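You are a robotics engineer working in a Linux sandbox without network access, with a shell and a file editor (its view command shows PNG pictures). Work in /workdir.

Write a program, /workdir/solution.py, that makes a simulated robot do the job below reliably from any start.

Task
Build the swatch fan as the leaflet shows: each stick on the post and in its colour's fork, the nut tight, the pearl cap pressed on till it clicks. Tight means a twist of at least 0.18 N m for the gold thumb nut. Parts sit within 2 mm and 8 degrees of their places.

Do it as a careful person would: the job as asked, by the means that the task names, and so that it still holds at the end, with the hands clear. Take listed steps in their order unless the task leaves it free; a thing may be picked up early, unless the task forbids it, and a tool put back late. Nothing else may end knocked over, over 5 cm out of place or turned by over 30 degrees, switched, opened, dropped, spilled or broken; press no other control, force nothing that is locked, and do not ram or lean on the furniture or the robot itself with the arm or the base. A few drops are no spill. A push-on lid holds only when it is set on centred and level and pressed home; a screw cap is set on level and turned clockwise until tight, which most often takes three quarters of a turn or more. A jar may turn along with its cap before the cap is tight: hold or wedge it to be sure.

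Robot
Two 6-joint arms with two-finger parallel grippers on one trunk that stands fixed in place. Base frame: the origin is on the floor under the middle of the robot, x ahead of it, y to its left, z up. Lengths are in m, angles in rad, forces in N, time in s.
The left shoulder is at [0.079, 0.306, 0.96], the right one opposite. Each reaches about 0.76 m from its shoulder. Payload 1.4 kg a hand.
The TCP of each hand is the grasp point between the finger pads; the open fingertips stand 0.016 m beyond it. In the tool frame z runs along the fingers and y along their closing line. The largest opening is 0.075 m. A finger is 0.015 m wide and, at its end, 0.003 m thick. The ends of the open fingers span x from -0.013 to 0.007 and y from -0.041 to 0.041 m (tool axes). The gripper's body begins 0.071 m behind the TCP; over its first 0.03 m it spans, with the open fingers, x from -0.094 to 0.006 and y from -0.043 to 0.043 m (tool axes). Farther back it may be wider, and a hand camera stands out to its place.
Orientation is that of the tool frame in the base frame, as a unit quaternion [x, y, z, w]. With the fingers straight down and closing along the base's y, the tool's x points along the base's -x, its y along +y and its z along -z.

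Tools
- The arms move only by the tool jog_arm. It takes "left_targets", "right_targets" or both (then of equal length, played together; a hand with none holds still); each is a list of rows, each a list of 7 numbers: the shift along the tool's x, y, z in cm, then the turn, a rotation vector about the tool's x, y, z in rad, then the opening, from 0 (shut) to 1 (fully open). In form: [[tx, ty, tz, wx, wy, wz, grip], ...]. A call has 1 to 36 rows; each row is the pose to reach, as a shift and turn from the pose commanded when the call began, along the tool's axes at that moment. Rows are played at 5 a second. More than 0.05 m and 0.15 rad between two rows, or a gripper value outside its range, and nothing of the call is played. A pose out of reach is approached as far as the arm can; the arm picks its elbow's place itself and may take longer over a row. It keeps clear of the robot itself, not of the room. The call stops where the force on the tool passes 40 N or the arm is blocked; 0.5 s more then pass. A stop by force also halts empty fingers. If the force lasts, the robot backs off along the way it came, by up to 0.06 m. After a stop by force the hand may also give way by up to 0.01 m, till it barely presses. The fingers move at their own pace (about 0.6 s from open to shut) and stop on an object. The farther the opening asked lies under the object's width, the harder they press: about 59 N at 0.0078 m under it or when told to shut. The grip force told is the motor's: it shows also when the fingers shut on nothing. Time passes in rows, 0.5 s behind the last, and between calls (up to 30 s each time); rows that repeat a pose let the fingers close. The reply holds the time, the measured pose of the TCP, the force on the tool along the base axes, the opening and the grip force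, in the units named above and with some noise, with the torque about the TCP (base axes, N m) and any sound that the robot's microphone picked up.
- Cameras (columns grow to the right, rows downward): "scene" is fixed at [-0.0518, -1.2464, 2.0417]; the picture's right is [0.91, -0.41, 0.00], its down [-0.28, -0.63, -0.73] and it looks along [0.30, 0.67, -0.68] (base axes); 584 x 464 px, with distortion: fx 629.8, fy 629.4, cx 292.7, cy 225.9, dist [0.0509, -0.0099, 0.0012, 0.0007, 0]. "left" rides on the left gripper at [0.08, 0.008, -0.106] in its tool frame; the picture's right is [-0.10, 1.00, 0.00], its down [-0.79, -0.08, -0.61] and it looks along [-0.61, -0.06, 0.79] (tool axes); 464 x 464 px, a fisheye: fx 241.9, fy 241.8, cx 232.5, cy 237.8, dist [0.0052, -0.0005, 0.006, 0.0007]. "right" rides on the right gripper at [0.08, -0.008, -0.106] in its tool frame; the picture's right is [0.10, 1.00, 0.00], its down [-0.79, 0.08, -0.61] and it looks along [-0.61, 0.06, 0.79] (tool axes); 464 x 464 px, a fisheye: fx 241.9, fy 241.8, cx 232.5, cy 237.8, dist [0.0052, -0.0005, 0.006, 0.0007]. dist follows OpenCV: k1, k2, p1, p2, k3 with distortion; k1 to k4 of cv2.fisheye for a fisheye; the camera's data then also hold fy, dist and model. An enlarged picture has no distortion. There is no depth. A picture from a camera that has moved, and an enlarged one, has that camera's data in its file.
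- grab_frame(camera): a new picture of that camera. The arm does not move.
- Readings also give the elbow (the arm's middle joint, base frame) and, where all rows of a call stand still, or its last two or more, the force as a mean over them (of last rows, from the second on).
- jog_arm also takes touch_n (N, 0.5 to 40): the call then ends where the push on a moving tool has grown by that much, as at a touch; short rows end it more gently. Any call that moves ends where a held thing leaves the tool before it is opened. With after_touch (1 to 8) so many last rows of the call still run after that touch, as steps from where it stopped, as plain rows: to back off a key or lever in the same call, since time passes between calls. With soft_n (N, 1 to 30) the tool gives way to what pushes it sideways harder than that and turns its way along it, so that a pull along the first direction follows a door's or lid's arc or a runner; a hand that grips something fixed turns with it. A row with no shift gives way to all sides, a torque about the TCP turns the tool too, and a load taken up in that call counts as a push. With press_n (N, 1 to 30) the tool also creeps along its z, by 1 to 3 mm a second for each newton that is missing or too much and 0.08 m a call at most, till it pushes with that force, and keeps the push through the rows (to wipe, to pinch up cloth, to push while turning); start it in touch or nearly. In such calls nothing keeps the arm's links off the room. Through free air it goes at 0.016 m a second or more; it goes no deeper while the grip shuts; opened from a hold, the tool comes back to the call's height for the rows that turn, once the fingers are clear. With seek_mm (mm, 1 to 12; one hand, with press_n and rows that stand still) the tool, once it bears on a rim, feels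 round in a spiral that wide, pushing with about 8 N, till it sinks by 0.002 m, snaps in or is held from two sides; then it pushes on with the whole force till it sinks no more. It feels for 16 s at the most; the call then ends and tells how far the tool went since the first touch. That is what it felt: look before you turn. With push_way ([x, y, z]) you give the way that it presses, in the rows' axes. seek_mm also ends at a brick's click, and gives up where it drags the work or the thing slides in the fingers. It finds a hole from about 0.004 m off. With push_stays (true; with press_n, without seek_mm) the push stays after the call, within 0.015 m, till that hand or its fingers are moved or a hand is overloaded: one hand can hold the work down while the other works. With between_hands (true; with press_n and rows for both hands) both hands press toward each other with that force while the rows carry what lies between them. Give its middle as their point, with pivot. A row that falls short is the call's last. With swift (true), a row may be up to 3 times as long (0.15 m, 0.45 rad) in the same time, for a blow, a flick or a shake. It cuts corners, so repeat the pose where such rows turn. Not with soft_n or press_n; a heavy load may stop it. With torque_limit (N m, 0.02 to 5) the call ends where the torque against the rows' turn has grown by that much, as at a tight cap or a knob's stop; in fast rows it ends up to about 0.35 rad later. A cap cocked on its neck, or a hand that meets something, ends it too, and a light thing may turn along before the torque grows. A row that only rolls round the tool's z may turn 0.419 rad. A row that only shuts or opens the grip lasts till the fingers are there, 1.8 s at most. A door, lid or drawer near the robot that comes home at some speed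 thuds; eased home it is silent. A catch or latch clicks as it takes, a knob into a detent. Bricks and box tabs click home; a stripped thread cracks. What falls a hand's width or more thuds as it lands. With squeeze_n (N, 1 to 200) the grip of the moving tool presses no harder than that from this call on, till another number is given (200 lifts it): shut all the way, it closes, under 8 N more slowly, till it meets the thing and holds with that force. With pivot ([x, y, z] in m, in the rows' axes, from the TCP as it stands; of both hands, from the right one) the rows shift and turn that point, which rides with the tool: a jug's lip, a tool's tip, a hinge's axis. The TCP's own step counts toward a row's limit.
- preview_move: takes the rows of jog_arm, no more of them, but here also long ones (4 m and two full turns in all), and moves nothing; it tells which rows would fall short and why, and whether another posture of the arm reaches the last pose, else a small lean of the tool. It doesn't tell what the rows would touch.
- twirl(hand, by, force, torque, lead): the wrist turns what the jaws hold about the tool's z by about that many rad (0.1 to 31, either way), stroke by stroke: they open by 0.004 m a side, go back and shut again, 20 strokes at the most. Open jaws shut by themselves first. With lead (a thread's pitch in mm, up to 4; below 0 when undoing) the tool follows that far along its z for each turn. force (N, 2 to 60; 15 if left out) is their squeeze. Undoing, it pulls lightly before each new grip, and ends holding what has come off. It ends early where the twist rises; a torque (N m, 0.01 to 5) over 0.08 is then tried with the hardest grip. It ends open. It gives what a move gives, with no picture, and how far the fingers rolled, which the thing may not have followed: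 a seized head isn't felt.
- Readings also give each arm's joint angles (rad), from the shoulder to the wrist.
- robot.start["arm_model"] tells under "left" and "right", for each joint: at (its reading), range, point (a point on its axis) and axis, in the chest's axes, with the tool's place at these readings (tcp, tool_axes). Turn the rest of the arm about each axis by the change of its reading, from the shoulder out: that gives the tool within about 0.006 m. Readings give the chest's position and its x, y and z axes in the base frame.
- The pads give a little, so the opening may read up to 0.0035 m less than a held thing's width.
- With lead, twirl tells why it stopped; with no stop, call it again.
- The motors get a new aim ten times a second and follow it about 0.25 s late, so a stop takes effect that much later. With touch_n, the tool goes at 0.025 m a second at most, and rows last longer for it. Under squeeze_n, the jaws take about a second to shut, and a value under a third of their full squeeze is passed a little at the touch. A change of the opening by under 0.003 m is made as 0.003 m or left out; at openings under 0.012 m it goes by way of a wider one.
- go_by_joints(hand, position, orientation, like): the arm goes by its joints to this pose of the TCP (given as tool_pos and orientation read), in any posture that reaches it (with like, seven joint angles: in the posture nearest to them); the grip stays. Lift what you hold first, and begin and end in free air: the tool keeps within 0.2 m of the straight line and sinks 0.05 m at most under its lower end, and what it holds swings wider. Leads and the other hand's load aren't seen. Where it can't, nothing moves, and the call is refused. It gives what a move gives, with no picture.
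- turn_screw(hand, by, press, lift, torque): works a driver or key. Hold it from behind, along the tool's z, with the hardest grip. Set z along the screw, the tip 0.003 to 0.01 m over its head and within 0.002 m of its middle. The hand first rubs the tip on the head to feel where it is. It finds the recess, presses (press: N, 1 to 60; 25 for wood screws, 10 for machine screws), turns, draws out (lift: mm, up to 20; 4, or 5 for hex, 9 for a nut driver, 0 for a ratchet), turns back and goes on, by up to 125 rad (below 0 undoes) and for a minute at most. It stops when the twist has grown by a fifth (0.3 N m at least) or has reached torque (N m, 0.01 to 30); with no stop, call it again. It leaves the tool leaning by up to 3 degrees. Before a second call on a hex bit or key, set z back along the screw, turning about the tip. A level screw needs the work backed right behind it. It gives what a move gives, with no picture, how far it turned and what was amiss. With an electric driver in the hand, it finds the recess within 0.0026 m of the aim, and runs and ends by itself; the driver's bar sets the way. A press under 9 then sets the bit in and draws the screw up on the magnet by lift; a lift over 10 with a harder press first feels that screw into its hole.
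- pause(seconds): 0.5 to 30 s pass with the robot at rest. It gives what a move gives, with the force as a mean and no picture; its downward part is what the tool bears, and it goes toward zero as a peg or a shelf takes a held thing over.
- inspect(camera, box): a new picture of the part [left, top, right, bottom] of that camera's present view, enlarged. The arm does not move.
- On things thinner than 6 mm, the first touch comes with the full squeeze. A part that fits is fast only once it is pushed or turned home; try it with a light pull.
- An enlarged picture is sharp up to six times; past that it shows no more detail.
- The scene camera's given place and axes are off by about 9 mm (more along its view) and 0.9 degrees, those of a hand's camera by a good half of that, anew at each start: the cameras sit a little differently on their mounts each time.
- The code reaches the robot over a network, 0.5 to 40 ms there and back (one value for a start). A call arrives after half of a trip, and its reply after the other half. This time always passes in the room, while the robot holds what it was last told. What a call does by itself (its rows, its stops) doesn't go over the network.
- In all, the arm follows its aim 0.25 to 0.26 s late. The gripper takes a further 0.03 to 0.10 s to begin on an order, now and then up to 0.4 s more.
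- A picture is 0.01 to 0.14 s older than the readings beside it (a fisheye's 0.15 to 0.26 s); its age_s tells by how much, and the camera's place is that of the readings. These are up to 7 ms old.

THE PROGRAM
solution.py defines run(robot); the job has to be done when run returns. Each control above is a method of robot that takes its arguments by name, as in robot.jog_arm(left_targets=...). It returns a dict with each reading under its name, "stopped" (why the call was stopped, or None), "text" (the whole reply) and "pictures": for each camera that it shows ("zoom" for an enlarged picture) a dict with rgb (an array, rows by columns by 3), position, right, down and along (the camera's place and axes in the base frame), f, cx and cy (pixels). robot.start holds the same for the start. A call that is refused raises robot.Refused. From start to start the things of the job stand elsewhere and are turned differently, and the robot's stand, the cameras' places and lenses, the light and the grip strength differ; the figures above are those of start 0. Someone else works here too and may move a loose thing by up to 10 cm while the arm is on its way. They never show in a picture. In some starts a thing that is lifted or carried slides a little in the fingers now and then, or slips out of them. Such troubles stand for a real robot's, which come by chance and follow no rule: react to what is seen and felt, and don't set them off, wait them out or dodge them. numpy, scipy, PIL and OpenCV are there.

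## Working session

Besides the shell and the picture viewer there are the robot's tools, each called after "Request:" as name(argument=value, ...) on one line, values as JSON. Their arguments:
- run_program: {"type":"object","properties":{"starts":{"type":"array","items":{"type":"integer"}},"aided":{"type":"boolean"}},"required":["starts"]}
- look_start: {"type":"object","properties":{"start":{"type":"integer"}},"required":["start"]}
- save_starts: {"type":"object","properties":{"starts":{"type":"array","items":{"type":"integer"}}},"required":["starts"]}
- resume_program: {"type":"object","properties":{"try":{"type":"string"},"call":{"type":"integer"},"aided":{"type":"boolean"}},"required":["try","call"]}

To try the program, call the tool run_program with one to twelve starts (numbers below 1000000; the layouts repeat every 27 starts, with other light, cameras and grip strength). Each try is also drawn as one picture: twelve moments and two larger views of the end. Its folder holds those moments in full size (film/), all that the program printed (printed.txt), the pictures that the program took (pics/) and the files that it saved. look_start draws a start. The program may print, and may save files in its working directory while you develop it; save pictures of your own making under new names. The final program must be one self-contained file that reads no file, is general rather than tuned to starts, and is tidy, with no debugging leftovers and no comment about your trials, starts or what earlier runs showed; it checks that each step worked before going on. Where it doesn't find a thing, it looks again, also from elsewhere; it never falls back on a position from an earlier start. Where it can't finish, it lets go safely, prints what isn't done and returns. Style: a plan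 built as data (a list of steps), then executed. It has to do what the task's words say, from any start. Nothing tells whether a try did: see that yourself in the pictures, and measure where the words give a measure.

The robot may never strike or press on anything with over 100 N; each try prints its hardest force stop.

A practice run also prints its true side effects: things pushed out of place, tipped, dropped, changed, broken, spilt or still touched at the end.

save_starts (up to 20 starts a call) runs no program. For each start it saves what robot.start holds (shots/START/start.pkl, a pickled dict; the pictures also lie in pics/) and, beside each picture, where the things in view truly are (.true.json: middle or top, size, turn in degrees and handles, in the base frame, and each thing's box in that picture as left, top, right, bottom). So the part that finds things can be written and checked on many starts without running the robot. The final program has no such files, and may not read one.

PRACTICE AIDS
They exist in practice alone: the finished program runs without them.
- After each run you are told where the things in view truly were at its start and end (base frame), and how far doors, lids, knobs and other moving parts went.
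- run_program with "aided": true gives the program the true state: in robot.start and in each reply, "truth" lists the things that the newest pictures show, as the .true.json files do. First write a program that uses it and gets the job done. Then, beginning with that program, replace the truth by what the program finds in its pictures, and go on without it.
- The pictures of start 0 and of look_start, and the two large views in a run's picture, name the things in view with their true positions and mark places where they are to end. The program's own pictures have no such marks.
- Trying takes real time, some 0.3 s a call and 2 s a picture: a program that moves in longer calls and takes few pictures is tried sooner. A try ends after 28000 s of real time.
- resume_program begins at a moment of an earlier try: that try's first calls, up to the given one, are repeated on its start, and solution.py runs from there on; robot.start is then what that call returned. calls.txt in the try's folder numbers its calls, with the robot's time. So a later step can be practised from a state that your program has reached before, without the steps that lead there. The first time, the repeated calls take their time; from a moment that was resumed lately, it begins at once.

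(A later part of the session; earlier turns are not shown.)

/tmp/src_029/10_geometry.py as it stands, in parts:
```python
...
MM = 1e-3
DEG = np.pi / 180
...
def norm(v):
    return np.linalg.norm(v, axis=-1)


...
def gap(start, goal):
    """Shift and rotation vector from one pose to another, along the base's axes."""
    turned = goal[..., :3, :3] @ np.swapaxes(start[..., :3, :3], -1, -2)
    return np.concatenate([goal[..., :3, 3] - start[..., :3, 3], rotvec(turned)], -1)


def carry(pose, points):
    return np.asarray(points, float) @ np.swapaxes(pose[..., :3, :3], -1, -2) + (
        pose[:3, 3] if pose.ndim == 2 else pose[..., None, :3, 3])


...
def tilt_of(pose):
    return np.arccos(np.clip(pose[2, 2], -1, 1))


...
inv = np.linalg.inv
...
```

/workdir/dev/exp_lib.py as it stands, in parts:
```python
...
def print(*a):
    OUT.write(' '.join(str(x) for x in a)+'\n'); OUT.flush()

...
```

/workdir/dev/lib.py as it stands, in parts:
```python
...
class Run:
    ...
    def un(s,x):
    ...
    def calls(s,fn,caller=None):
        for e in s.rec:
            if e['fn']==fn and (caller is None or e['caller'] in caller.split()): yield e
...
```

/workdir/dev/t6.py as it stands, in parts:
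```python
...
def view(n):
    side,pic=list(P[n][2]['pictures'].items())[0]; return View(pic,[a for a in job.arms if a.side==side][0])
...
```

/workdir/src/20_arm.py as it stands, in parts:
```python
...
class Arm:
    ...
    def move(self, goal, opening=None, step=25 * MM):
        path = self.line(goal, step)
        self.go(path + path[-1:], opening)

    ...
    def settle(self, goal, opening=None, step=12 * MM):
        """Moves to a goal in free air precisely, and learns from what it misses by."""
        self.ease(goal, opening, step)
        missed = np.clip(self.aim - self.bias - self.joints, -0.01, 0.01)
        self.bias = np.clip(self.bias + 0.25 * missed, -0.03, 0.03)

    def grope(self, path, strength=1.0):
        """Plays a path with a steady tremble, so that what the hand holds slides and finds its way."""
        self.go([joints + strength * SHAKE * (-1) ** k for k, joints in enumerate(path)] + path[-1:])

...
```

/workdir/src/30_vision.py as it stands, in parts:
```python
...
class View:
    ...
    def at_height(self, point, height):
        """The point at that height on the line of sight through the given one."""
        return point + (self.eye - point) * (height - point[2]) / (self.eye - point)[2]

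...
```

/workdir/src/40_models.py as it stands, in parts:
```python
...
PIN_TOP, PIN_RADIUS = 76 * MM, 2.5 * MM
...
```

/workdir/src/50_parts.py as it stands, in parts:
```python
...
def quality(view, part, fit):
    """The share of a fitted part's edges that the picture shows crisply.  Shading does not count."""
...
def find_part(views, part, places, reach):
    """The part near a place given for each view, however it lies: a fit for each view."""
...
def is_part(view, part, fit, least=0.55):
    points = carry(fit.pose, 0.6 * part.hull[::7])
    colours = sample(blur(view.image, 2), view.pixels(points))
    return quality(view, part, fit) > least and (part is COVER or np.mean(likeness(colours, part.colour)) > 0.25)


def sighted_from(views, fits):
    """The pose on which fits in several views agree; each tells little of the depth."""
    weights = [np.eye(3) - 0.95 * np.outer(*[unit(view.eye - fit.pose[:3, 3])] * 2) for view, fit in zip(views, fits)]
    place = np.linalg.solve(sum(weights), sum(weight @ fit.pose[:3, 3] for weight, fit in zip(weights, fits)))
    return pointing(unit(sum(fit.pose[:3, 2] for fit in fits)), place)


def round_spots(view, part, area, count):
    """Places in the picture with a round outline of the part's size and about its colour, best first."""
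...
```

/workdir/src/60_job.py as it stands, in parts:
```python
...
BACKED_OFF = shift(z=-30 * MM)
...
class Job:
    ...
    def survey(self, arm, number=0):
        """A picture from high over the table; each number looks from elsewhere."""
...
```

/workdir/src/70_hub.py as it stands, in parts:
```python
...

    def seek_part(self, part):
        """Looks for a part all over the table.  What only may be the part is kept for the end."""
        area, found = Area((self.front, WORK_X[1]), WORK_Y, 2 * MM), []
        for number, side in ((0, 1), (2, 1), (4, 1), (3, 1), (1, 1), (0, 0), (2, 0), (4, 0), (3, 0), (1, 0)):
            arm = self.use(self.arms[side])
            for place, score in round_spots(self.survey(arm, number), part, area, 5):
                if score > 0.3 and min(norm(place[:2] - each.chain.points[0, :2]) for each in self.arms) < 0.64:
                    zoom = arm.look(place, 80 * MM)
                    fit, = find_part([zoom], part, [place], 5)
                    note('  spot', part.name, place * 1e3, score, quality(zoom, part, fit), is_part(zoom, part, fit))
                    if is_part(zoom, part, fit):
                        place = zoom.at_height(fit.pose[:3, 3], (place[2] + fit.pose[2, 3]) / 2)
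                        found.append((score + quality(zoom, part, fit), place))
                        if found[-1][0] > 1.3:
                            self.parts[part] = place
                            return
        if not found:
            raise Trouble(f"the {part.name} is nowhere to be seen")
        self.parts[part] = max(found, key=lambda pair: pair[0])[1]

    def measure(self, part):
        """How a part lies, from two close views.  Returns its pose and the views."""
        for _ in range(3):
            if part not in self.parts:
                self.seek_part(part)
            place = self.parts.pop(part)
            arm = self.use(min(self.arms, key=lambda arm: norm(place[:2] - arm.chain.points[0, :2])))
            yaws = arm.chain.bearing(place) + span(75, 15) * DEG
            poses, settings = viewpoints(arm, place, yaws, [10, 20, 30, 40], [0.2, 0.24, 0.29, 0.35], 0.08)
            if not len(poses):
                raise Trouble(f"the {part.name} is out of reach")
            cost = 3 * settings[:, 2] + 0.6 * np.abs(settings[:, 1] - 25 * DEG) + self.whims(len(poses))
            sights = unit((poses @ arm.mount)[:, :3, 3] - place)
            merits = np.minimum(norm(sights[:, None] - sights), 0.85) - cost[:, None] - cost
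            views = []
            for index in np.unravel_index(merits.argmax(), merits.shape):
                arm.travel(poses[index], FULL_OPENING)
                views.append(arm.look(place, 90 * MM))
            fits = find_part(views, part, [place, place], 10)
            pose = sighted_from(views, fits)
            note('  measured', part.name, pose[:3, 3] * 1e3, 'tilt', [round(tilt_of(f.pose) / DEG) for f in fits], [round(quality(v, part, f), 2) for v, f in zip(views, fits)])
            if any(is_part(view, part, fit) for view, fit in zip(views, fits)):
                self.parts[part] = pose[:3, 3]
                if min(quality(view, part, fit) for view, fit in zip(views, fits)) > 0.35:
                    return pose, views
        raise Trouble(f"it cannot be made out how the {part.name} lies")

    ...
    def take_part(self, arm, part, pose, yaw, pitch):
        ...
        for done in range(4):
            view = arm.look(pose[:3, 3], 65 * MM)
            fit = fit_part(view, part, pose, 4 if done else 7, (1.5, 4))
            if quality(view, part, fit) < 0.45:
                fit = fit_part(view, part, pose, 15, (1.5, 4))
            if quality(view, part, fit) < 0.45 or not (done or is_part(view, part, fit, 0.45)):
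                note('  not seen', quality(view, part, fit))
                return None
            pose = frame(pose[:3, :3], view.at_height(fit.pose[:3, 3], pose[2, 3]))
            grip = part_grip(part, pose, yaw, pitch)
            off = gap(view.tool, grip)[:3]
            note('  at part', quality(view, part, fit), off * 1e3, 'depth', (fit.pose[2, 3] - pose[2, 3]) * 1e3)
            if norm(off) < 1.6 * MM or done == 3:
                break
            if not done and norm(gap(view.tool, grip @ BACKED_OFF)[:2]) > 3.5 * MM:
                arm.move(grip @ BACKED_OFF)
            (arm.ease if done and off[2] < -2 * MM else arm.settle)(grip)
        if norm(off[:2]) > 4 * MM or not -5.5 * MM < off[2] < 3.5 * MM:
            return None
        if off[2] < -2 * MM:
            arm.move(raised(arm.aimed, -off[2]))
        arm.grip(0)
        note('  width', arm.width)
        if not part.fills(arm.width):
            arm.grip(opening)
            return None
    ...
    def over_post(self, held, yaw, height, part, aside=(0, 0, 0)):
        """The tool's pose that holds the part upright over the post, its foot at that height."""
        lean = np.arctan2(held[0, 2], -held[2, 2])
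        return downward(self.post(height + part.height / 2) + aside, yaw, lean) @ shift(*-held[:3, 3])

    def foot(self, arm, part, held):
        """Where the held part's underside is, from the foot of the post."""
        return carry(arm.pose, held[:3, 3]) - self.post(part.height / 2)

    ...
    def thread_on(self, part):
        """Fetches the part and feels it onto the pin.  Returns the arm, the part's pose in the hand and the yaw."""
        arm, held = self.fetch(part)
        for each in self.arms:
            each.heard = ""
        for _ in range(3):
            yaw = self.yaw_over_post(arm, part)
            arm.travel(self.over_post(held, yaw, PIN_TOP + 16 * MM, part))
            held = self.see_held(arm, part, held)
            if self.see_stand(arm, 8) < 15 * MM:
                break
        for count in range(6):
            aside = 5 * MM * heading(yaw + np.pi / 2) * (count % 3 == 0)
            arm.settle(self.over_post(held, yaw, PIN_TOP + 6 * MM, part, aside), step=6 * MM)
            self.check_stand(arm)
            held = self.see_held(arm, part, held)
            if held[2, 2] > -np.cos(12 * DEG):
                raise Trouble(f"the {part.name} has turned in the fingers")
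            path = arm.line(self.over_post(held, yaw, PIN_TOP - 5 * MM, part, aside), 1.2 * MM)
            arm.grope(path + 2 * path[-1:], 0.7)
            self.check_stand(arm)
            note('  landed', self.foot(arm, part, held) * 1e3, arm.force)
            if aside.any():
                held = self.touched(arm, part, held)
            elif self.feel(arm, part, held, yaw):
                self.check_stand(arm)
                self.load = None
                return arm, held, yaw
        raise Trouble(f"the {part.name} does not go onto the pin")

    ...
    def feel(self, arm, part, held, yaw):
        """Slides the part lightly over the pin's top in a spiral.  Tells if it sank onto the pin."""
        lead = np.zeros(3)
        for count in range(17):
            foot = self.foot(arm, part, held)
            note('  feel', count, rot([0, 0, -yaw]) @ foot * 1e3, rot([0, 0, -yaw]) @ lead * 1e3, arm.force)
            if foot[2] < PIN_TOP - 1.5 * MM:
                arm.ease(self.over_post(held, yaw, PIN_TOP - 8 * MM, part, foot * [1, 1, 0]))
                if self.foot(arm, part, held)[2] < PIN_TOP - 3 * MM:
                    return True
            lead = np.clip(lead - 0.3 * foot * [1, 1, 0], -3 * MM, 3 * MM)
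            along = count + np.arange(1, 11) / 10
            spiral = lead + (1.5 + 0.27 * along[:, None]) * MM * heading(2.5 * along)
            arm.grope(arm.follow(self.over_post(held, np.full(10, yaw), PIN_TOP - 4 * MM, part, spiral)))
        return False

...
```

View /workdir/m.png

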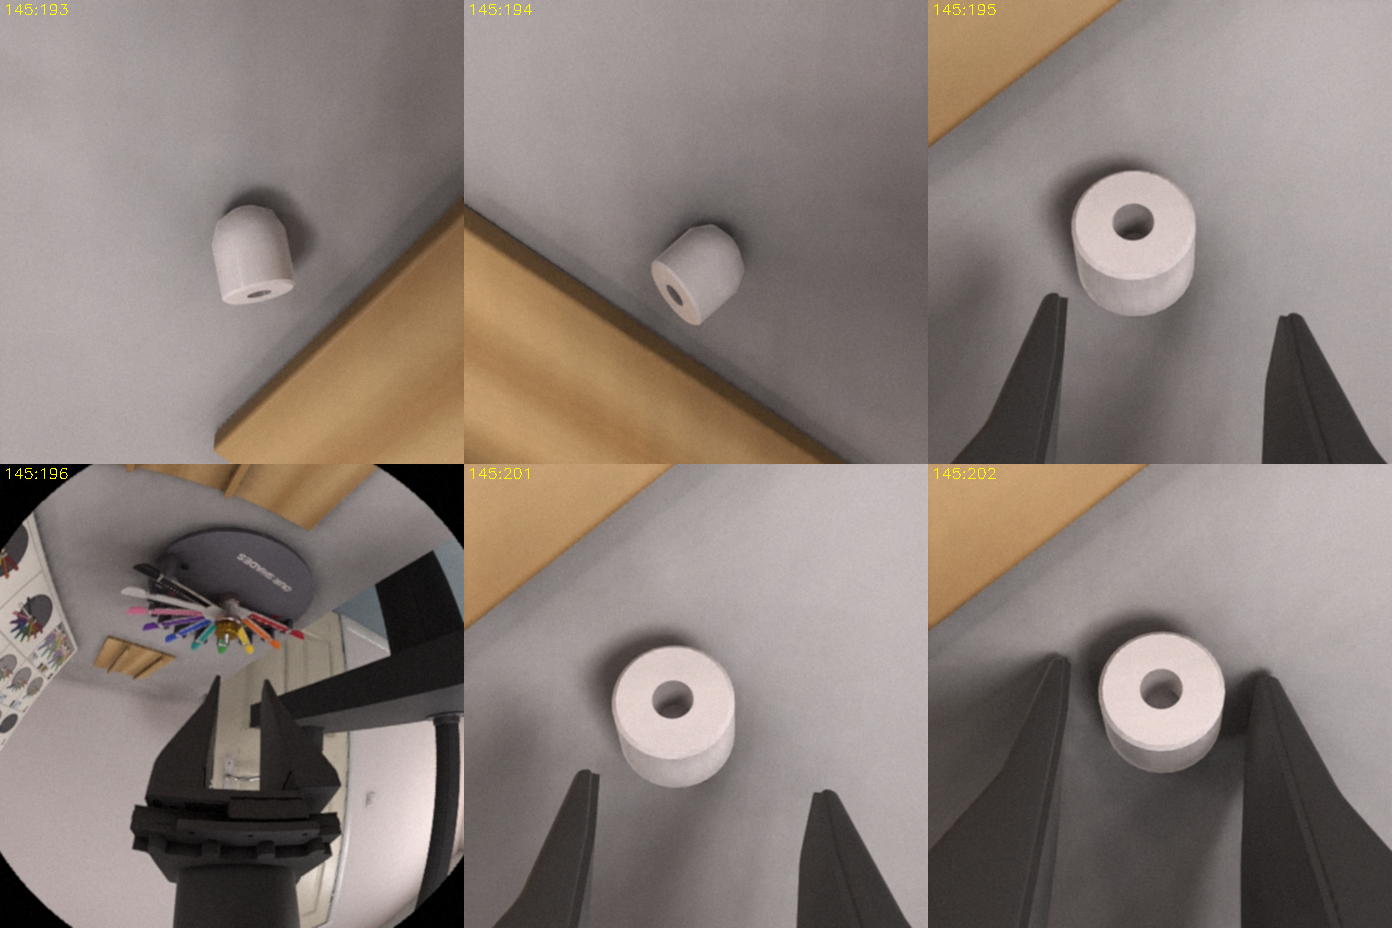

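```bash
cd /workdir; sed -n 253,292p runs/030_start140/out.txt | cut -c1-200; for s in 135 143 146 147 148 149 151 155 156; do echo == $s; grep "at part\|not seen\|stand up\|measured" runs/030_start$s/out.txt | cut -c1-130; done
```

```text
[450/156]   measured hub cover [ 496.   -159.51  748.04] tilt [20, 20] [np.float64(0.85), np.float64(0.84)]
[450/156]   grip right yaw 75 pitch 0 cost 1.24 footing [0.49] headroom 0.04654
[452/157]   at part 0.9575 [ -0.24   0.48 -31.99] depth -0.7337
[454/158]   at part 0.9825 [-1.09 -0.69 -2.6 ] depth -0.5906
[456/159]   at part 0.979 [-2.38 -1.39 -3.21] depth -0.6607
[458/160]   at part 0.9797 [-1.04 -0.75 -2.46] depth -0.7898
[460/160]   width 0.031
[462/161]     held 0.9662 [ 0.71  0.1  16.35] [-0.34  0.08 -0.94] was [ 0.97  0.   15.96]
[462/161]   stand up at [ 401.92 -399.17  761.11] pitch 15 tilt 5.578 cost -0.1681 headroom 0.08075
[472/163]   measured hub cover [ 403.37 -399.57  742.43] tilt [1, 2] [np.float64(0.87), np.float64(0.88)]
[472/163]   grip right yaw -112 pitch 0 cost 0.4186 footing [0.22] headroom 0.08293
[472/163] stand off [  7.28 -21.88] 0
[482/164] lift [ 6.62  4.85 38.45] [-0.86 -1.45  6.24]
[489/165] stand off [1.49 1.91] -6
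[499/166] lift [ 7.64  6.61 38.48] [-0.98 -0.44  5.94]
[507/167] stand off [4.66 1.51] -3
[511/169]   measured hub cover [ 403.1  -399.93  743.16] tilt [1, 2] [np.float64(0.9), np.float64(0.85)]
[511/169]   grip right yaw -91 pitch 0 cost 0.3668 footing [0.21] headroom 0.08766
[513/170]   at part 0.8972 [  0.08   1.44 -29.87] depth -2.01
[515/171]   at part 0.9825 [2.26 0.26 0.7 ] depth -2.077
[517/172]   at part 0.9825 [ 1.73  0.5  -0.02] depth -2.149
[519/173]   at part 0.9514 [0.51 0.93 0.73] depth -1.852
[520/173]   width 0.0305
[522/174]     held 0.9289 [-0.15  0.12 14.15] [-0.01  0.   -1.  ] was [ 0.9   0.   12.77]
[525/175]     held 1 [-0.11  0.13 14.38] [-0.01 -0.   -1.  ] was [ 0.82 -0.02 12.73]
[526/176]     stand 0.79 [446.75 -26.87 739.75] -75.89
[528/177]     stand 0.77 [446.59 -25.96 739.69] -75.88
[529/178]     held 0.9992 [-0.21  0.38 14.33] [-0.01 -0.01 -1.  ] was [ 0.96 -0.03 12.82]
[531/179]     stand 0.76 [446.4  -25.63 739.13] -75.8
[531/179]   landed [ 3.61  5.31 77.3 ] [-1.3 -0.1  2.4]
[533/180]     stand 0.68 [446.92 -26.3  739.62] -75.86
[534/181]     held 0.9687 [-0.5   0.1  14.81] [-0.01 -0.   -1.  ] was [-0.01  0.35 14.04]
[536/182]     stand 0.71 [448.53 -25.02 738.47] -75.72
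[536/182]   landed [-1.49  0.2  76.57] [ 3.2  1.8 -0.2]
[536/182]   feel 0 [-1.36 -0.64 76.57] [0. 0. 0.] [ 3.2  1.8 -0.2]
[537/182]   feel 1 [-1.54 -0.62 69.79] [0.41 0.19 0.  ] [-1.6 -0.2 -0.1]
[539/183]     stand 0.78 [447.38 -26.54 739.89] -76.05
[544/184]     stand 0.81 [449.06 -23.75 739.93] -75.99
[545/185]   on post hub cover 0.8 height 43.38 [-0.13 -0.2  43.69] 0.5597
[545/185] DONE put on the hub cover
== 135
[397/136]   measured hub cover [ 532.31 -405.    751.21] tilt [1, 1] [np.float64(0.95), np.float64(0.92)]
[399/137]   at part 0.9277 [  0.58   1.55 -34.5 ] depth -1.047
[401/138]   at part 0.9788 [-1.26  1.25 -1.38] depth -0.3704
[403/139]   at part 0.9875 [ 0.27 -0.3   0.19] depth -0.2213
[435/155]   measured thumb nut [ 433.95 -343.35  751.86] tilt [3, 1] [np.float64(0.87), np.float64(0.95)]
[437/156]   at part 0.8383 [ -4.62   1.56 -34.14] depth -0.8557
[440/157]   at part 0.883 [-1.21  1.14 -0.55] depth -1.328
[442/158]   at part 0.8981 [-0.93  0.62  0.14] depth -1.346
[477/173]    >> jog_arm stopped in row 3 (right hand): the torque grew by the amount asked; the commanded pose is now the measured
[523/173]    >> jog_arm stopped in row 26 (right hand): the torque grew by the amount asked; the commanded pose is now the measure
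[543/173]    >> jog_arm stopped in row 3 (right hand): the torque grew by the amount asked; the commanded pose is now the measured
[566/179]   measured pearl cap [ 445.51 -421.23  755.18] tilt [1, 1] [np.float64(1.0), np.float64(1.0)]
[568/180]   at part 1 [ -4.02   2.36 -37.  ] depth -1.012
[571/181]   at part 1 [-1.3   2.78 -2.93] depth -0.9451
[573/182]   at part 0.9583 [-0.53  1.95 -1.28] depth -1.018
[575/183]   at part 0.9792 [-1.18 -0.19 -1.21] depth -0.815
== 143
[398/135]   measured hub cover [ 541.37 -297.03  748.33] tilt [20, 19] [np.float64(0.95), np.float64(0.93)]
[400/136]   at part 0.9703 [  0.47  -0.68 -33.94] depth -0.1774
[402/137]   at part 0.9617 [ -0.66   0.34 -13.02] depth -1.147
[404/138]   at part 0.9617 [ -0.71   0.06 -13.12] depth -0.8829
[406/139]   at part 0.9703 [ -0.89  -0.04 -13.39] depth -0.743
[411/141]   measured hub cover [ 541.92 -296.47  747.29] tilt [20, 19] [np.float64(0.97), np.float64(0.92)]
[413/142]   at part 0.9443 [  0.96   2.49 -31.57] depth -0.8246
[415/143]   at part 0.8551 [ 0.25  2.06 -4.63] depth -1.986
[417/144]   at part 0.8406 [-0.21  1.12 -4.43] depth -0.1889
[419/145]   at part 0.8805 [-0.55  1.58 -4.42] depth -0.1006
[423/146]   stand up at [ 411.13 -391.14  763.53] pitch -15 tilt 6.314 cost -0.1639 headroom 0.06778
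[433/148]   measured hub cover [ 406.26 -392.15  743.4 ] tilt [1, 1] [np.float64(0.91), np.float64(0.93)]
[463/152]   measured hub cover [ 406.33 -392.17  743.26] tilt [1, 1] [np.float64(0.94), np.float64(0.95)]
[465/153]   at part 0.9748 [  2.14   2.71 -32.32] depth 0.4227
[467/154]   at part 0.9339 [ 1.67  1.31 -1.5 ] depth 1.063
[469/155]   at part 0.9723 [ 1.83  1.19 -1.28] depth 1.118
[471/156]   at part 0.9597 [ 1.86  0.78 -1.08] depth 1.133
[504/172]   measured thumb nut [ 430.   -191.1   753.88] tilt [2, 1] [np.float64(0.95), np.float64(0.88)]
[506/173]   at part 0.8835 [ -0.3   -1.66 -31.65] depth -0.06708
[508/174]   at part 0.9346 [0.85 0.45 0.19] depth 1.191
[581/189]    >> jog_arm stopped in row 13 (left hand): the torque grew by the amount asked; the commanded pose is now the measured
[608/195]   measured pearl cap [ 407.43 -154.46  757.48] tilt [0, 0] [np.float64(1.0), np.float64(1.0)]
[610/196]   at part 1 [  0.2    0.18 -31.52] depth 0.6013
[612/197]   at part 1 [0.91 0.85 0.62] depth 1.307
== 146
[363/126]   measured hub cover [ 417.11 -336.18  750.62] tilt [27, 26] [np.float64(0.95), np.float64(0.95)]
[365/127]   at part 0.9273 [ -1.35   2.08 -32.96] depth -0.4779
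[367/128]   at part 0.9543 [ 1.3   1.12 -0.89] depth -0.3443
[369/129]   at part 0.9614 [ 0.33 -0.1  -0.72] depth -0.5507
[372/130]   stand up at [ 395.67 -419.5   758.98] pitch 20 tilt 4.32 cost -0.1607 headroom 0.06816
[382/132]   measured hub cover [ 395.83 -419.91  742.87] tilt [1, 1] [np.float64(0.91), np.float64(0.95)]
[384/133]   at part 0.8906 [  2.51  -0.29 -31.97] depth 0.109
[386/134]   at part 0.9141 [ 1.2  -1.33 -0.78] depth 0.1557
[388/135]   at part 0.9478 [ 0.14 -1.45 -0.76] depth 0.2649
[390/136]   at part 0.9546 [ 0.54 -1.39 -0.57] depth 0.1955
[422/152]   measured thumb nut [ 377.19 -239.81  753.78] tilt [2, 0] [np.float64(0.85), np.float64(0.96)]
[424/153]   at part 0.9225 [ -0.46   0.5  -31.66] depth 0.08464
[426/154]   at part 0.9489 [-0.49 -0.41  0.51] depth 0.4501
[496/169]    >> jog_arm stopped in row 28 (right hand): the torque grew by the amount asked; the commanded pose is now the measure
[508/169]    >> jog_arm stopped in row 3 (right hand): the torque grew by the amount asked; the commanded pose is now the measured
[530/175]   measured pearl cap [ 392.11 -283.34  757.22] tilt [1, 0] [np.float64(0.91), np.float64(1.0)]
[532/176]   at part 1 [  0.57   0.32 -33.9 ] depth -0.2115
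[534/177]   at part 0.9792 [ 1.51 -0.07 -0.96] depth -0.01745
[536/178]   at part 0.9792 [ 1.54 -0.39 -0.76] depth -0.2307
[538/179]   at part 0.9375 [ 0.77 -0.55 -0.86] depth -0.1912
== 147
[364/126]   measured hub cover [ 406.84 -114.12  751.7 ] tilt [1, 1] [np.float64(0.88), np.float64(0.93)]
[366/127]   at part 1 [ -1.85   0.85 -33.66] depth 0.621
[368/128]   at part 0.9701 [-0.06 -0.34 -0.81] depth 0.7346
[400/144]   measured thumb nut [ 345.3  -265.24  751.59] tilt [47, 47] [np.float64(0.94), np.float64(0.83)]
[402/145]   at part 0.8696 [  7.11   2.   -31.7 ] depth 0.05378
[404/146]   at part 0.8116 [ 3.29  0.84 -2.43] depth 0.8624
[406/147]   at part 0.9855 [ 2.31  0.67 -2.4 ] depth -0.03689
[408/148]   at part 0.8406 [ 2.47  0.64 -2.2 ] depth 0.4783
[412/149]   stand up at [ 404.35 -421.52  762.93] pitch -20 tilt 19.14 cost 0.004793 headroom 0.0575
[422/151]   measured thumb nut [ 402.55 -422.15  746.43] tilt [2, 1] [np.float64(0.91), np.float64(0.93)]
[481/159]   measured thumb nut [ 402.5  -422.03  746.33] tilt [2, 1] [np.float64(0.89), np.float64(0.94)]
[483/160]   at part 0.8605 [  1.95   3.06 -31.38] depth 1.091
[486/161]   at part 0.9052 [-1.5   0.67 -0.76] depth 1.123
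[488/162]   at part 0.8829 [-1.8  -0.18 -0.8 ] depth 1.261
[490/163]   at part 0.8567 [-1.11  0.56 -0.75] depth 1.044
[559/178]    >> jog_arm stopped in row 29 (left hand): the torque grew by the amount asked; the commanded pose is now the measured
[570/178]    >> jog_arm stopped in row 3 (left hand): the torque grew by the amount asked; the commanded pose is now the measured 
[601/184]   measured pearl cap [ 343.43 -321.52  751.56] tilt [1, 1] [np.float64(1.0), np.float64(1.0)]
[603/185]   at part 1 [  2.    -2.   -30.88] depth 0.3073
[605/186]   at part 0.9666 [ 1.35 -1.36  0.72] depth 0.5368
[607/187]   at part 0.9849 [ 1.25 -1.12  0.63] depth 0.5422
[609/188]   at part 0.9792 [-0.83 -1.26  0.43] depth 0.6684
== 148
[380/127]   measured hub cover [ 374.72 -312.09  750.07] tilt [20, 20] [np.float64(0.98), np.float64(0.91)]
[382/128]   at part 0.8551 [  0.93   2.33 -32.77] depth -3.427
[384/129]   at part 0.8805 [ 1.05 -0.16 -2.7 ] depth -0.7424
[386/130]   at part 0.9203 [ 0.9 -0.3 -2.8] depth -0.9264
[388/131]   at part 0.9172 [ 0.63 -0.14 -2.57] depth -3.261
[392/132]   stand up at [ 418.38 -371.19  761.18] pitch -15 tilt 6.145 cost -0.1649 headroom 0.04444
[402/134]   measured hub cover [ 413.63 -371.28  744.15] tilt [1, 1] [np.float64(0.91), np.float64(0.94)]
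[404/135]   at part 0.9746 [ -0.31   1.56 -31.8 ] depth -0.8855
[406/136]   at part 0.9601 [ 0.09  1.1  -0.03] depth -0.2593
[438/152]   measured thumb nut [ 352.77 -210.41  755.51] tilt [2, 0] [np.float64(0.91), np.float64(0.84)]
[440/153]   at part 0.8858 [  0.23   0.77 -32.82] depth 0.005016
[442/154]   at part 0.927 [ 1.8  -0.02 -0.08] depth 0.06558
[444/155]   at part 0.927 [0.5  0.12 0.25] depth 0.1358
[513/170]    >> jog_arm stopped in row 29 (left hand): the torque grew by the amount asked; the commanded pose is now the measured
[523/170]    >> jog_arm stopped in row 3 (left hand): the torque grew by the amount asked; the commanded pose is now the measured 
[552/176]   measured pearl cap [ 363.99 -262.8   758.29] tilt [1, 1] [np.float64(1.0), np.float64(1.0)]
[554/177]   at part 1 [ -0.9    0.81 -31.88] depth -0.4277
[556/178]   at part 1 [-0.3   3.07  0.53] depth -0.01548
[558/179]   at part 0.9792 [-0.07  0.9   0.04] depth 0.3099
== 149
[406/139]   measured hub cover [ 507.06 -164.58  749.87] tilt [1, 1] [np.float64(0.94), np.float64(0.73)]
[408/140]   at part 0.9302 [ -0.4    1.24 -35.28] depth 1.206
[410/141]   at part 0.9564 [-1.55  0.64 -2.82] depth 2.345
[412/142]   at part 0.9748 [-2.25 -0.72 -2.84] depth 2.37
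[414/143]   at part 0.9748 [-1.99 -1.89 -3.1 ] depth 2.608
[447/159]   measured thumb nut [ 408.09 -262.47  753.56] tilt [1, 1] [np.float64(0.89), np.float64(0.87)]
[449/160]   at part 0.7446 [ -2.17  -1.46 -34.89] depth -0.3409
[451/161]   at part 0.893 [-1.8   0.84 -1.14] depth -0.2028
[453/162]   at part 0.9142 [-1.25  0.23  0.2 ] depth 0.00895
[520/177]    >> jog_arm stopped in row 28 (right hand): the torque grew by the amount asked; the commanded pose is now the measure
[533/177]    >> jog_arm stopped in row 3 (right hand): the torque grew by the amount asked; the commanded pose is now the measured
[558/183]   measured pearl cap [ 615.34 -324.64  747.84] tilt [90, 90] [np.float64(0.94), np.float64(0.95)]
[560/184]   at part 0.9619 [ 14.16   8.77 -24.03] depth 0.8463
[563/185]   at part 0.8687 [ 0.64  1.19 -0.87] depth 1.009
[565/186]   at part 0.9279 [-1.18  1.05 -0.31] depth 0.6079
[567/187]   at part 0.7643 [-0.93  0.69 -0.35] depth 0.5323
[570/188]   stand up at [ 399.03 -419.98  758.24] pitch 20 tilt 90.32 cost 1.644 headroom 0.06741
[580/190]   measured pearl cap [ 398.81 -418.01  746.82] tilt [92, 90] [np.float64(0.92), np.float64(0.99)]
[582/191]   at part 0.9542 [-11.59   4.91 -30.05] depth 5.213
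[584/192]   at part 0.8878 [-0.34  0.1  -5.43] depth 5.09
[586/193]   at part 0.9343 [-0.47  0.05 -5.2 ] depth 4.956
[588/194]   at part 0.8881 [-0.05 -0.31 -5.51] depth 5.17
[593/196]   measured pearl cap [ 399.08 -418.28  746.51] tilt [91, 90] [np.float64(0.88), np.float64(0.96)]
[595/197]   at part 0.9346 [-10.82   6.81 -31.98] depth 5.462
[597/198]   at part 0.9375 [-0.5   0.77 -5.62] depth 5.15
[599/199]   at part 0.9337 [-0.44  0.67 -5.12] depth 4.87
[601/200]   at part 0.9375 [-0.58  0.44 -5.64] depth 5.266
[606/202]   measured pearl cap [ 399.03 -418.18  746.74] tilt [91, 90] [np.float64(0.96), np.float64(0.97)]
[608/203]   at part 0.9425 [-11.77   2.67 -31.15] depth 5.682
[610/204]   at part 0.9307 [-0.71 -0.69 -5.4 ] depth 5.105
[612/205]   at part 0.919 [-0.6  -0.56 -5.61] depth 5.315
[614/206]   at part 0.937 [-0.57 -0.7  -5.51] depth 5.153
[619/208]   measured pearl cap [ 399.04 -418.24  746.48] tilt [91, 90] [np.float64(0.91), np.float64(0.97)]
[621/209]   at part 0.9529 [-11.     5.99 -30.09] depth 5.737
[623/210]   at part 0.9583 [-2.74  1.07 -5.6 ] depth 5.101
[625/211]   at part 0.9375 [-2.67  1.11 -5.53] depth 5.173
[627/212]   at part 0.9375 [-2.91  1.33 -5.36] depth 4.823
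[631/213]   stand up at [ 396.66 -418.67  762.91] pitch 45 tilt 28.14 cost 0.3312 headroom 0.01584
[641/215]   measured pearl cap [ 394.59 -421.55  747.72] tilt [1, 2] [np.float64(0.96), np.float64(0.99)]
[643/216]   at part 1 [  1.44   2.49 -28.01] depth 1.203
[645/217]   at part 0.9657 [0.15 0.04 0.18] depth 1.328
== 151
[363/125]   measured hub cover [ 382.77 -202.74  747.13] tilt [19, 20] [np.float64(0.88), np.float64(0.89)]
[365/126]   at part 0.9565 [ -3.02  -0.83 -34.1 ] depth 0.997
[367/127]   at part 0.8687 [-2.19 -0.59 -4.04] depth -0.7523
[369/128]   at part 0.8952 [-2.72 -1.22 -3.56] depth 0.6354
[371/129]   at part 0.9018 [-2.76 -1.06 -3.74] depth -0.7999
[375/130]   stand up at [ 322.96 -421.74  762.46] pitch -15 tilt 5.288 cost -0.1696 headroom 0.05839
[385/132]   measured hub cover [ 322.25 -422.28  742.08] tilt [1, 2] [np.float64(0.92), np.float64(0.91)]
[387/133]   at part 0.9365 [ -4.15   1.33 -32.52] depth 0.265
[390/134]   at part 0.9786 [-2.79  0.47 -1.57] depth 0.7625
[392/135]   at part 0.966 [-2.47  0.13 -1.78] depth 0.7756
[394/136]   at part 0.9874 [-2.56  0.35 -1.5 ] depth 0.5471
[426/152]   measured thumb nut [ 370.29 -314.26  753.89] tilt [2, 1] [np.float64(0.9), np.float64(0.94)]
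[428/153]   at part 0.9628 [ -0.3    0.58 -30.18] depth -0.5279
[430/154]   at part 0.9409 [0.46 1.24 0.3 ] depth 0.2998
[498/169]    >> jog_arm stopped in row 29 (right hand): the torque grew by the amount asked; the commanded pose is now the measure
[507/169]    >> jog_arm stopped in row 3 (right hand): the torque grew by the amount asked; the commanded pose is now the measured
[540/175]   measured pearl cap [ 368.65 -356.77  756.35] tilt [0, 1] [np.float64(1.0), np.float64(1.0)]
[542/176]   at part 1 [ -2.75   1.09 -33.01] depth 0.3888
[544/177]   at part 1 [-0.09 -0.93 -0.22] depth 0.6293
== 155
[419/136]   measured hub cover [ 525.17 -250.64  750.77] tilt [1, 1] [np.float64(0.87), np.float64(0.91)]
[421/137]   at part 0.9473 [ -0.15   0.86 -31.95] depth -0.4682
[423/138]   at part 0.9698 [ 2.   -1.1   0.06] depth 0.03529
[425/139]   at part 0.9874 [ 0.93 -1.82  0.01] depth 0.004319
[427/140]   at part 0.9698 [ 1.22 -0.66  0.24] depth 0.0177
[459/156]   measured thumb nut [ 489.45 -327.62  753.54] tilt [2, 0] [np.float64(0.93), np.float64(0.93)]
[461/157]   at part 0.8264 [ -3.22   1.4  -35.06] depth -0.4487
[464/158]   at part 0.9321 [-1.08  1.56 -1.5 ] depth -0.3647
[466/159]   at part 0.9396 [-0.67  1.44  0.81] depth -0.3171
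[468/160]   at part 0.9358 [-1.09  1.5  -2.59] depth -0.4585
[538/175]    >> jog_arm stopped in row 28 (right hand): the torque grew by the amount asked; the commanded pose is now the measure
[549/175]    >> jog_arm stopped in row 3 (right hand): the torque grew by the amount asked; the commanded pose is now the measured
[572/181]   measured pearl cap [ 399.04 -338.93  747.48] tilt [90, 92] [np.float64(0.95), np.float64(0.98)]
[574/182]   at part 0.9583 [ -2.02  13.52 -31.66] depth -0.1303
[577/183]   at part 0.5933 [-0.97  5.48 -0.82] depth 0.722
[579/184]   not seen 0.4289
[584/186]   measured pearl cap [ 399.42 -338.44  746.74] tilt [90, 92] [np.float64(0.96), np.float64(0.93)]
[586/187]   at part 0.9583 [ -4.58  12.2  -31.07] depth 1.369
[588/188]   at part 0.9583 [-1.33  2.49 -1.32] depth 1.539
[590/189]   at part 0.9583 [-1.09  1.59 -1.31] depth 1.504
[592/190]   at part 0.9583 [-1.36  1.47 -1.25] depth 1.461
[595/191]   stand up at [ 409.97 -260.25  764.87] pitch 45 tilt 27.42 cost 0.312 headroom 0.0178
[605/193]   measured pearl cap [ 414.93 -261.02  747.3 ] tilt [1, 1] [np.float64(0.97), np.float64(1.0)]
[607/194]   at part 1 [  1.31   0.64 -31.  ] depth 0.335
[609/195]   at part 0.9659 [1.18 1.07 0.84] depth 1.012
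[611/196]   at part 0.8918 [ 2.28 -0.43  0.57] depth 0.8183
[613/197]   at part 0.9146 [ 2.2  -0.94  0.59] depth 0.6784
== 156
[413/149]   measured hub cover [ 560.08 -419.91  752.11] tilt [1, 1] [np.float64(0.95), np.float64(0.94)]
[415/150]   at part 0.9429 [  2.02  -1.9  -33.77] depth -0.9215
[417/151]   at part 0.968 [ 0.24 -0.84 -0.27] depth -0.7914
[449/167]   measured thumb nut [ 365.1  -336.58  750.13] tilt [47, 47] [np.float64(0.97), np.float64(0.84)]
[451/168]   at part 0.8461 [  0.97   1.71 -31.85] depth -0.08015
[453/169]   at part 0.7536 [-0.64 -0.5  -1.1 ] depth -0.5667
[456/170]   stand up at [ 324.35 -403.97  758.4 ] pitch -30 tilt 13.28 cost -0.03416 headroom 0.01189
[466/172]   measured thumb nut [ 318.52 -400.15  746.06] tilt [2, 1] [np.float64(0.95), np.float64(0.89)]
[468/173]   at part 0.8792 [ -1.32   1.04 -33.57] depth -0.6706
[470/174]   at part 0.907 [-2.34 -0.35 -0.29] depth -0.2753
[472/175]   at part 0.9251 [-2.41 -1.1  -0.03] depth -0.07884
[474/176]   at part 0.9269 [-0.32 -0.92  1.08] depth -0.2648
[521/191]    >> jog_arm stopped in row 21 (right hand): the torque grew by the amount asked; the commanded pose is now the measure
[567/191]    >> jog_arm stopped in row 8 (right hand): the torque grew by the amount asked; the commanded pose is now the measured
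[593/197]   measured pearl cap [ 375.33 -424.79  757.54] tilt [0, 1] [np.float64(1.0), np.float64(1.0)]
[595/198]   at part 1 [ -0.05   1.04 -32.63] depth -0.09002
[597/199]   at part 0.9792 [-2.75 -1.19  0.08] depth -0.3395
[599/200]   at part 0.9792 [-2.59 -0.5  -0.61] depth -0.2693
[601/201]   at part 0.9583 [-1.98 -1.07 -1.02] depth -0.09062
```

```bash
cd /workdir; cp -r src /tmp/src_030; python3 - <<'E'
from tools.ed import sub
sub('20_arm.py',[('''    def grope(self, path''','''    def poise(self, goal):
        """Settles until the height is right, so that a hand that stops short on its way down has met something."""
        for _ in range(5):
            self.settle(goal, step=6 * MM)
            if abs(self.pose[2, 3] - goal[2, 3]) < 2 * MM:
                return

    def grope(self, path''')])
sub('70_hub.py',[
('''            for place, score in round_spots(self.survey(arm, number), part, area, 5):
''','''            view = self.survey(arm, number)
            for place, score in round_spots(view, part, area, 5):
                place = self.foremost(view, place)
'''),
('''    def seek_part(self, part):''','''    def foremost(self, view, place):
        """Where a thing is that seems to lie on the table: on the fan, if that is in the line of sight."""
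        higher = view.at_height(place, place[2] + 27 * MM)
        x, y, _ = carry(inv(self.stand), higher)
        return higher if np.hypot(x, y) < 0.115 and y > -0.01 else place

    def seek_part(self, part):'''),
('''            fits = find_part(views, part, [place, place], 10)
            pose = sighted_from(views, fits)
''','''            fits = find_part(views, part, [place, place], 10)
            sure = [fit.pose[:3, 3] for view, fit in zip(views, fits) if is_part(view, part, fit)]
            if len(sure) == 1:
                fits = find_part(views, part, 2 * sure, 12)
            pose = sighted_from(views, fits)
'''),
('''view.at_height(fit.pose[:3, 3], pose[2, 3]))
            grip''','''view.at_height(fit.pose[:3, 3], (pose[2, 3] + fit.pose[2, 3]) / 2))
            grip'''),
('''            if not done and norm(gap(view.tool, grip @ BACKED_OFF)[:2]) > 3.5 * MM:
                arm.move(grip @ BACKED_OFF)
            (arm.ease if done and off[2] < -2 * MM else arm.settle)(grip)
''','''            if not done:
                arm.poise(grip @ BACKED_OFF)
            (arm.ease if done and off[2] < -2 * MM else arm.settle)(grip, step=4 * MM)
'''),
('''arm.settle(self.over_post(held, yaw, PIN_TOP + 6 * MM, part, aside), step=6 * MM)''','''arm.poise(self.over_post(held, yaw, PIN_TOP + 6 * MM, part, aside))'''),
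('''PIN_TOP - 8 * MM, part, foot * [1, 1, 0]))
                if self.foot(arm, part, held)[2] < PIN_TOP - 3 * MM:''','''PIN_TOP - 12 * MM, part, foot * [1, 1, 0]))
                if self.foot(arm, part, held)[2] < PIN_TOP - 4 * MM:'''),
])
E
sed -n 60,100p dev/lib.py; cat dev/rec.py; cat dev/smoke2.py
```

```text
            if e[2].get('pictures'): n+=1; s.picno[i]=n
    def un(s,x):
        import copy
        if isinstance(x,dict) and 'view' in x:
            a=copy.copy(s.arms[x['side']]); i=x['view']; j=i
            while x['side']+'_tool_pos' not in s.log[j][2] or (j>0 and s.log[j][0] in('grab_frame','inspect')): j-=1
            while j>0 and s.log[j][0]=='jog_arm' and x['side']+'_targets' not in s.log[j][1]: j-=1
            a.take(s.log[j][2]); a.errors,a.mount,a.gain=x['errors'],x['mount'],x['gain']
            v=View(list(s.log[i][2]['pictures'].values())[0],a); v.truth={t['name']:t for t in s.log[i][2].get('truth',[])}; v.tag=f'{s.name[9:]}:{s.picno[i]}'; return v
        if isinstance(x,dict) and 'part' in x: return globals()[x['part']]
        if isinstance(x,dict) and 'fit' in x: return Fit(*x['fit'])
        if isinstance(x,list): return [s.un(y) for y in x]
        return x
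    def calls(s,fn,caller=None):
        for e in s.rec:
            if e['fn']==fn and (caller is None or e['caller'] in caller.split()): yield e
def runs(pat='024'): return [d.split('/')[-2] for d in sorted(glob.glob(f'/workdir/runs/{pat}*/rec.pkl'))]
def pmap(f,xs):
    import multiprocessing as mp
    cv2.setNumThreads(1)
    with mp.Pool(2) as p: return p.map(f,xs,1)
MD=np.array([1e3,1e3,1e3,57.3,57.3,57.3])
"""rec.py RUN...: replays a run with its own code and records the vision calls."""
from lib import *
import copy
def record(name):
    src=open(f'/workdir/runs/{name}/solution.py').read().split('# ---- dev tail')[0]; ns={'note':lambda *a:None,'__name__':'sol'}
    exec(compile(src,'sol','exec'),ns); R=Replay(name); out=[]; depth=[0]
    init=ns['View'].__init__
    def vinit(s,p,a): init(s,p,a); s.call=R.i
    ns['View'].__init__=vinit
    def pack(x):
        if isinstance(x,ns['View']): a=x.arm; return {'view':x.call,'side':a.side,'errors':a.errors.copy(),'mount':a.mount.copy(),'gain':a.gain.copy()}
        if isinstance(x,ns['Part']): return {'part':[k for k in('COVER','NUT','CAP') if ns[k] is x][0]}
        if isinstance(x,ns['Fit']): return {'fit':tuple(x)}
        if isinstance(x,(list,tuple)): return [pack(y) for y in x]
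        if isinstance(x,np.ndarray): return x.copy()
        return x if isinstance(x,(int,float,str,type(None),np.floating,np.bool_,np.integer)) else None
    def wrapf(k):
        f=ns[k]
        def g(*a,**kw):
            fr=sys._getframe(1); e=None
            if not depth[0]:
                e=dict(fn=k,caller=fr.f_code.co_name,caller2=fr.f_back.f_code.co_name,args=pack(a),kw=kw,loc={q:pack(v) for q,v in fr.f_locals.items() if q in('held','number','reach','done','count')})
                j=fr.f_locals.get('self')
                if j is not None: e.update(stand=pack(j.stand),laid=j.laid)
            depth[0]+=1
            try: r=f(*a,**kw)
            finally: depth[0]-=1
            if e: e['res']=pack(r); out.append(e)
            return r
        ns[k]=g
    for k in('follow_stick','fit_stand','fit_stick','find_stand','find_stick','fit_part','find_part','round_spots','footing','clutter','quality'): wrapf(k)
    try: ns['run'](R)
    except Done as e: print('stopped at',e)
    pickle.dump(out,open(f'/workdir/runs/{name}/rec.pkl','wb')); print(name,len(out),R.i,len(R.log))
for n in sys.argv[1:]: record(n)
from lib import *
import lib,traceback
src=open('smoke.py').read().split("R=Lenient")[0]; exec(src)
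run=sys.argv[1]
for f in sorted(glob.glob(f'/workdir/runs/{run}/snap_*.pkl'))[3:]:
    job,done,start,base,_=lib._Un(open(f,'rb')).load(); R=Lenient(run); R.i=base; job.robot=R; job.dice=np.random.default_rng(0)
    for a in job.arms: a.robot=R
    steps=plan(job); k=[s[0] for s in steps].index(done)+1
    if k>=len(steps): break
    def nt(*a):
        if a[0] in('laid','  on post'): print('   ',R.i,*a)
    lib.note=nt
    for again in (False,True)[:1+(k>15)]:
        job.again=again; R.i=base
        try: steps[k][1](*steps[k][2:]); print(steps[k][0],'ok')
        except (Done,Trouble) as e: print(steps[k][0],repr(e))
        except Exception: traceback.print_exc()
```

```bash
cd /workdir/dev; export OMP_NUM_THREADS=1 OPENBLAS_NUM_THREADS=1; python3 rec.py 030_start138; cat > f1.py <<'E'
from lib import *
R=Run('030_start138'); last=None
class J: pass
for e in R.calls('find_part'):
    a=R.un(e['args']); views,part,places,reach=a
    if views[0].tag.split(':')[1].isdigit() and int(views[0].tag.split(':')[1])<172: continue
    j=J(); j.stand=e['stand']
    if e['caller']=='seek_part':
        p=places[0]
        if norm(p[:2]-[.459,.142])>.02: continue
        q=Job.foremost(j,views[0],p); fit,=find_part(views,part,[q],5)
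        res=views[0].at_height(fit.pose[:3,3],(q[2]+fit.pose[2,3])/2)
        print(views[0].tag,p*1e3,'->',q*1e3,round(quality(views[0],part,fit),2),fit.pose[:3,3]*1e3,res*1e3)
        if quality(views[0],part,fit)>.75: last=res
    elif e['caller']=='measure' and last is not None:
        for name,p in(('new',last),('old',places[0])):
            fits=find_part(views,part,[p,p],10); q1=[round(quality(v,part,f),2) for v,f in zip(views,fits)]
            sure=[f.pose[:3,3] for v,f in zip(views,fits) if is_part(v,part,f)]
            if len(sure)==1: fits=find_part(views,part,2*sure,12)
            print('   measure',name,views[0].tag,q1,[round(quality(v,part,f),2) for v,f in zip(views,fits)],sighted_from(views,fits)[:3,3]*1e3,[round(tilt_of(f.pose)/DEG) for f in fits])
E
python3 f1.py
```

```text
Could not put on the hub cover: it cannot be made out how the hub cover lies. Not done: put on the hub cover; put on the thumb nut; tighten the thumb nut; press on the pearl cap.
030_start138 700 712 713
138:176 [459. 150. 750.] -> [443.876 107.39  777.   ] 0.81 [445.083 110.507 773.434] [444.09  107.712 775.217]
138:186 [459. 142. 750.] -> [445.721 110.689 777.   ] 0.88 [447.468 112.866 774.415] [446.83  111.371 775.708]
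   measure new 138:187 [np.float64(0.96), np.float64(0.91)] [np.float64(0.96), np.float64(0.91)] [452.279 112.293 775.852] [1, 1]
   measure old 138:187 [np.float64(0.57), np.float64(0.28)] [np.float64(0.45), np.float64(0.39)] [453.415 145.414 768.087] [73, 68]
   measure new 138:189 [np.float64(0.99), np.float64(0.92)] [np.float64(0.99), np.float64(0.92)] [453.279 112.479 775.292] [0, 1]
   measure old 138:189 [np.float64(0.33), np.float64(0.34)] [np.float64(0.33), np.float64(0.34)] [452.075 135.414 763.625] [69, 75]
138:192 [459. 148. 750.] -> [443.774 106.075 777.   ] 0.86 [444.54 110.62 772.99] [443.421 107.521 774.995]
138:193 [445. 136. 750.] -> [431.193  95.292 777.   ] 0.27 [428.912  97.547 776.75 ] [428.849  97.358 776.875]
138:198 [449. 136. 750.] -> [430.723 108.612 777.   ] 0.43 [424.486 113.134 778.807] [425.081 114.072 777.903]
138:203 [461. 142. 750.] -> [447.599 110.8   777.   ] 0.91 [447.955 112.893 774.317] [447.295 111.349 775.659]
   measure new 138:204 [np.float64(0.99), np.float64(0.93)] [np.float64(0.99), np.float64(0.93)] [452.276 112.501 776.033] [0, 1]
   measure old 138:204 [np.float64(0.39), np.float64(0.36)] [np.float64(0.39), np.float64(0.36)] [450.265 131.678 760.834] [90, 90]
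138:210 [459. 150. 750.] -> [444.038 107.307 777.   ] 0.88 [445.345 110.05  773.514] [444.384 107.314 775.257]
138:216 [449. 152. 750.] -> [430.514 123.459 777.   ] 0.29 [425.262 119.447 777.646] [425.477 119.785 777.323]
138:221 [457. 142. 750.] -> [443.924 110.679 777.   ] 0.9 [447.416 112.703 774.496] [446.798 111.255 775.748]
   measure new 138:222 [np.float64(0.93), np.float64(0.95)] [np.float64(0.93), np.float64(0.95)] [452.058 112.43  776.236] [1, 1]
   measure old 138:222 [np.float64(0.34), np.float64(0.6)] [np.float64(0.4), np.float64(0.45)] [446.67  130.143 754.877] [70, 72]
   measure new 138:224 [np.float64(1.0), np.float64(0.91)] [np.float64(1.0), np.float64(0.91)] [452.685 113.314 775.02 ] [0, 1]
   measure old 138:224 [np.float64(0.33), np.float64(0.41)] [np.float64(0.33), np.float64(0.41)] [449.549 138.409 762.901] [73, 75]
138:227 [459. 148. 750.] -> [443.88  106.043 777.   ] 0.77 [443.391 108.27  774.45 ] [442.687 106.297 775.725]
138:233 [453. 142. 750.] -> [434.423 114.219 777.   ] 0.22 [440.339 115.41  776.712] [440.237 115.261 776.856]
   measure new 138:234 [np.float64(0.98), np.float64(0.95)] [np.float64(0.98), np.float64(0.95)] [452.262 112.278 776.512] [1, 1]
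   measure old 138:234 [np.float64(0.55), np.float64(0.26)] [np.float64(0.33), np.float64(0.54)] [456.337 121.898 755.688] [36, 22]
   measure new 138:239 [np.float64(0.97), np.float64(0.99)] [np.float64(0.97), np.float64(0.99)] [452.001 112.213 775.768] [1, 1]
   measure old 138:239 [np.float64(0.39), np.float64(0.21)] [np.float64(0.39), np.float64(0.21)] [465.516 131.529 754.371] [73, 72]
138:242 [459. 148. 750.] -> [443.864 105.868 777.   ] 0.85 [444.229 111.3   773.162] [443.168 108.31  775.081]
138:248 [449. 154. 750.] -> [430.532 124.676 777.   ] 0.25 [425.96  118.584 777.152] [426.01  118.665 777.076]
138:252 [461. 142. 750.] -> [447.778 111.187 777.   ] 0.9 [447.339 113.302 774.275] [446.682 111.753 775.638]
   measure new 138:253 [np.float64(0.96), np.float64(0.95)] [np.float64(0.96), np.float64(0.95)] [451.97  112.527 775.802] [1, 1]
   measure old 138:253 [np.float64(0.31), np.float64(0.93)] [np.float64(0.96), np.float64(0.93)] [451.969 112.53  775.804] [1, 1]
   measure new 138:255 [np.float64(0.94), np.float64(0.96)] [np.float64(0.94), np.float64(0.96)] [452.682 112.411 775.24 ] [1, 1]
   measure old 138:255 [np.float64(0.39), np.float64(0.37)] [np.float64(0.39), np.float64(0.37)] [459.563 122.272 750.979] [15, 24]
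138:261 [459. 150. 750.] -> [443.997 107.615 777.   ] 0.91 [445.021 110.093 773.667] [444.101 107.496 775.333]
138:271 [461. 142. 750.] -> [447.549 110.673 777.   ] 0.9 [447.291 112.546 774.653] [446.713 111.189 775.827]
   measure new 138:272 [np.float64(0.99), np.float64(0.92)] [np.float64(0.99), np.float64(0.92)] [452.103 112.198 776.111] [1, 1]
   measure old 138:272 [np.float64(0.5), np.float64(0.29)] [np.float64(0.5), np.float64(0.29)] [461.936 132.484 746.205] [53, 53]
138:275 [459. 146. 750.] -> [443.733 104.022 777.   ] 0.72 [443.281 106.221 775.577] [442.882 105.114 776.288]
138:286 [461. 140. 750.] -> [447.393 108.93  777.   ] 0.91 [447.691 112.738 774.74 ] [447.126 111.432 775.87 ]
   measure new 138:287 [np.float64(0.97), np.float64(0.95)] [np.float64(0.97), np.float64(0.95)] [452.131 112.403 776.067] [1, 1]
   measure old 138:287 [np.float64(0.4), np.float64(0.94)] [np.float64(0.97), np.float64(0.95)] [452.131 112.403 776.067] [1, 1]
   measure new 138:290 [np.float64(0.94), np.float64(0.91)] [np.float64(0.94), np.float64(0.91)] [452.046 112.152 776.399] [0, 0]
   measure old 138:290 [np.float64(0.3), np.float64(0.91)] [np.float64(0.94), np.float64(0.92)] [452.042 112.152 776.403] [0, 0]
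   measure new 138:292 [np.float64(0.96), np.float64(0.97)] [np.float64(0.96), np.float64(0.97)] [452.925 112.999 774.973] [1, 1]
   measure old 138:292 [np.float64(0.33), np.float64(0.53)] [np.float64(0.33), np.float64(0.53)] [457.17  123.105 756.208] [35, 30]
138:295 [459. 148. 750.] -> [443.645 105.665 777.   ] 0.79 [443.606 108.469 774.419] [442.88  106.452 775.71 ]
138:300 [443. 140. 750.] -> [425.139 112.221 777.   ] 0.31 [425.438 116.184 776.41 ] [425.243 115.876 776.705]
138:305 [461. 142. 750.] -> [447.349 110.631 777.   ] 0.89 [447.609 112.621 774.62 ] [447.012 111.242 775.81 ]
   measure new 138:306 [np.float64(0.94), np.float64(0.97)] [np.float64(0.94), np.float64(0.97)] [451.936 112.485 776.202] [0, 1]
   measure old 138:306 [np.float64(0.34), np.float64(0.39)] [np.float64(0.34), np.float64(0.39)] [462.418 123.539 753.147] [19, 17]
```

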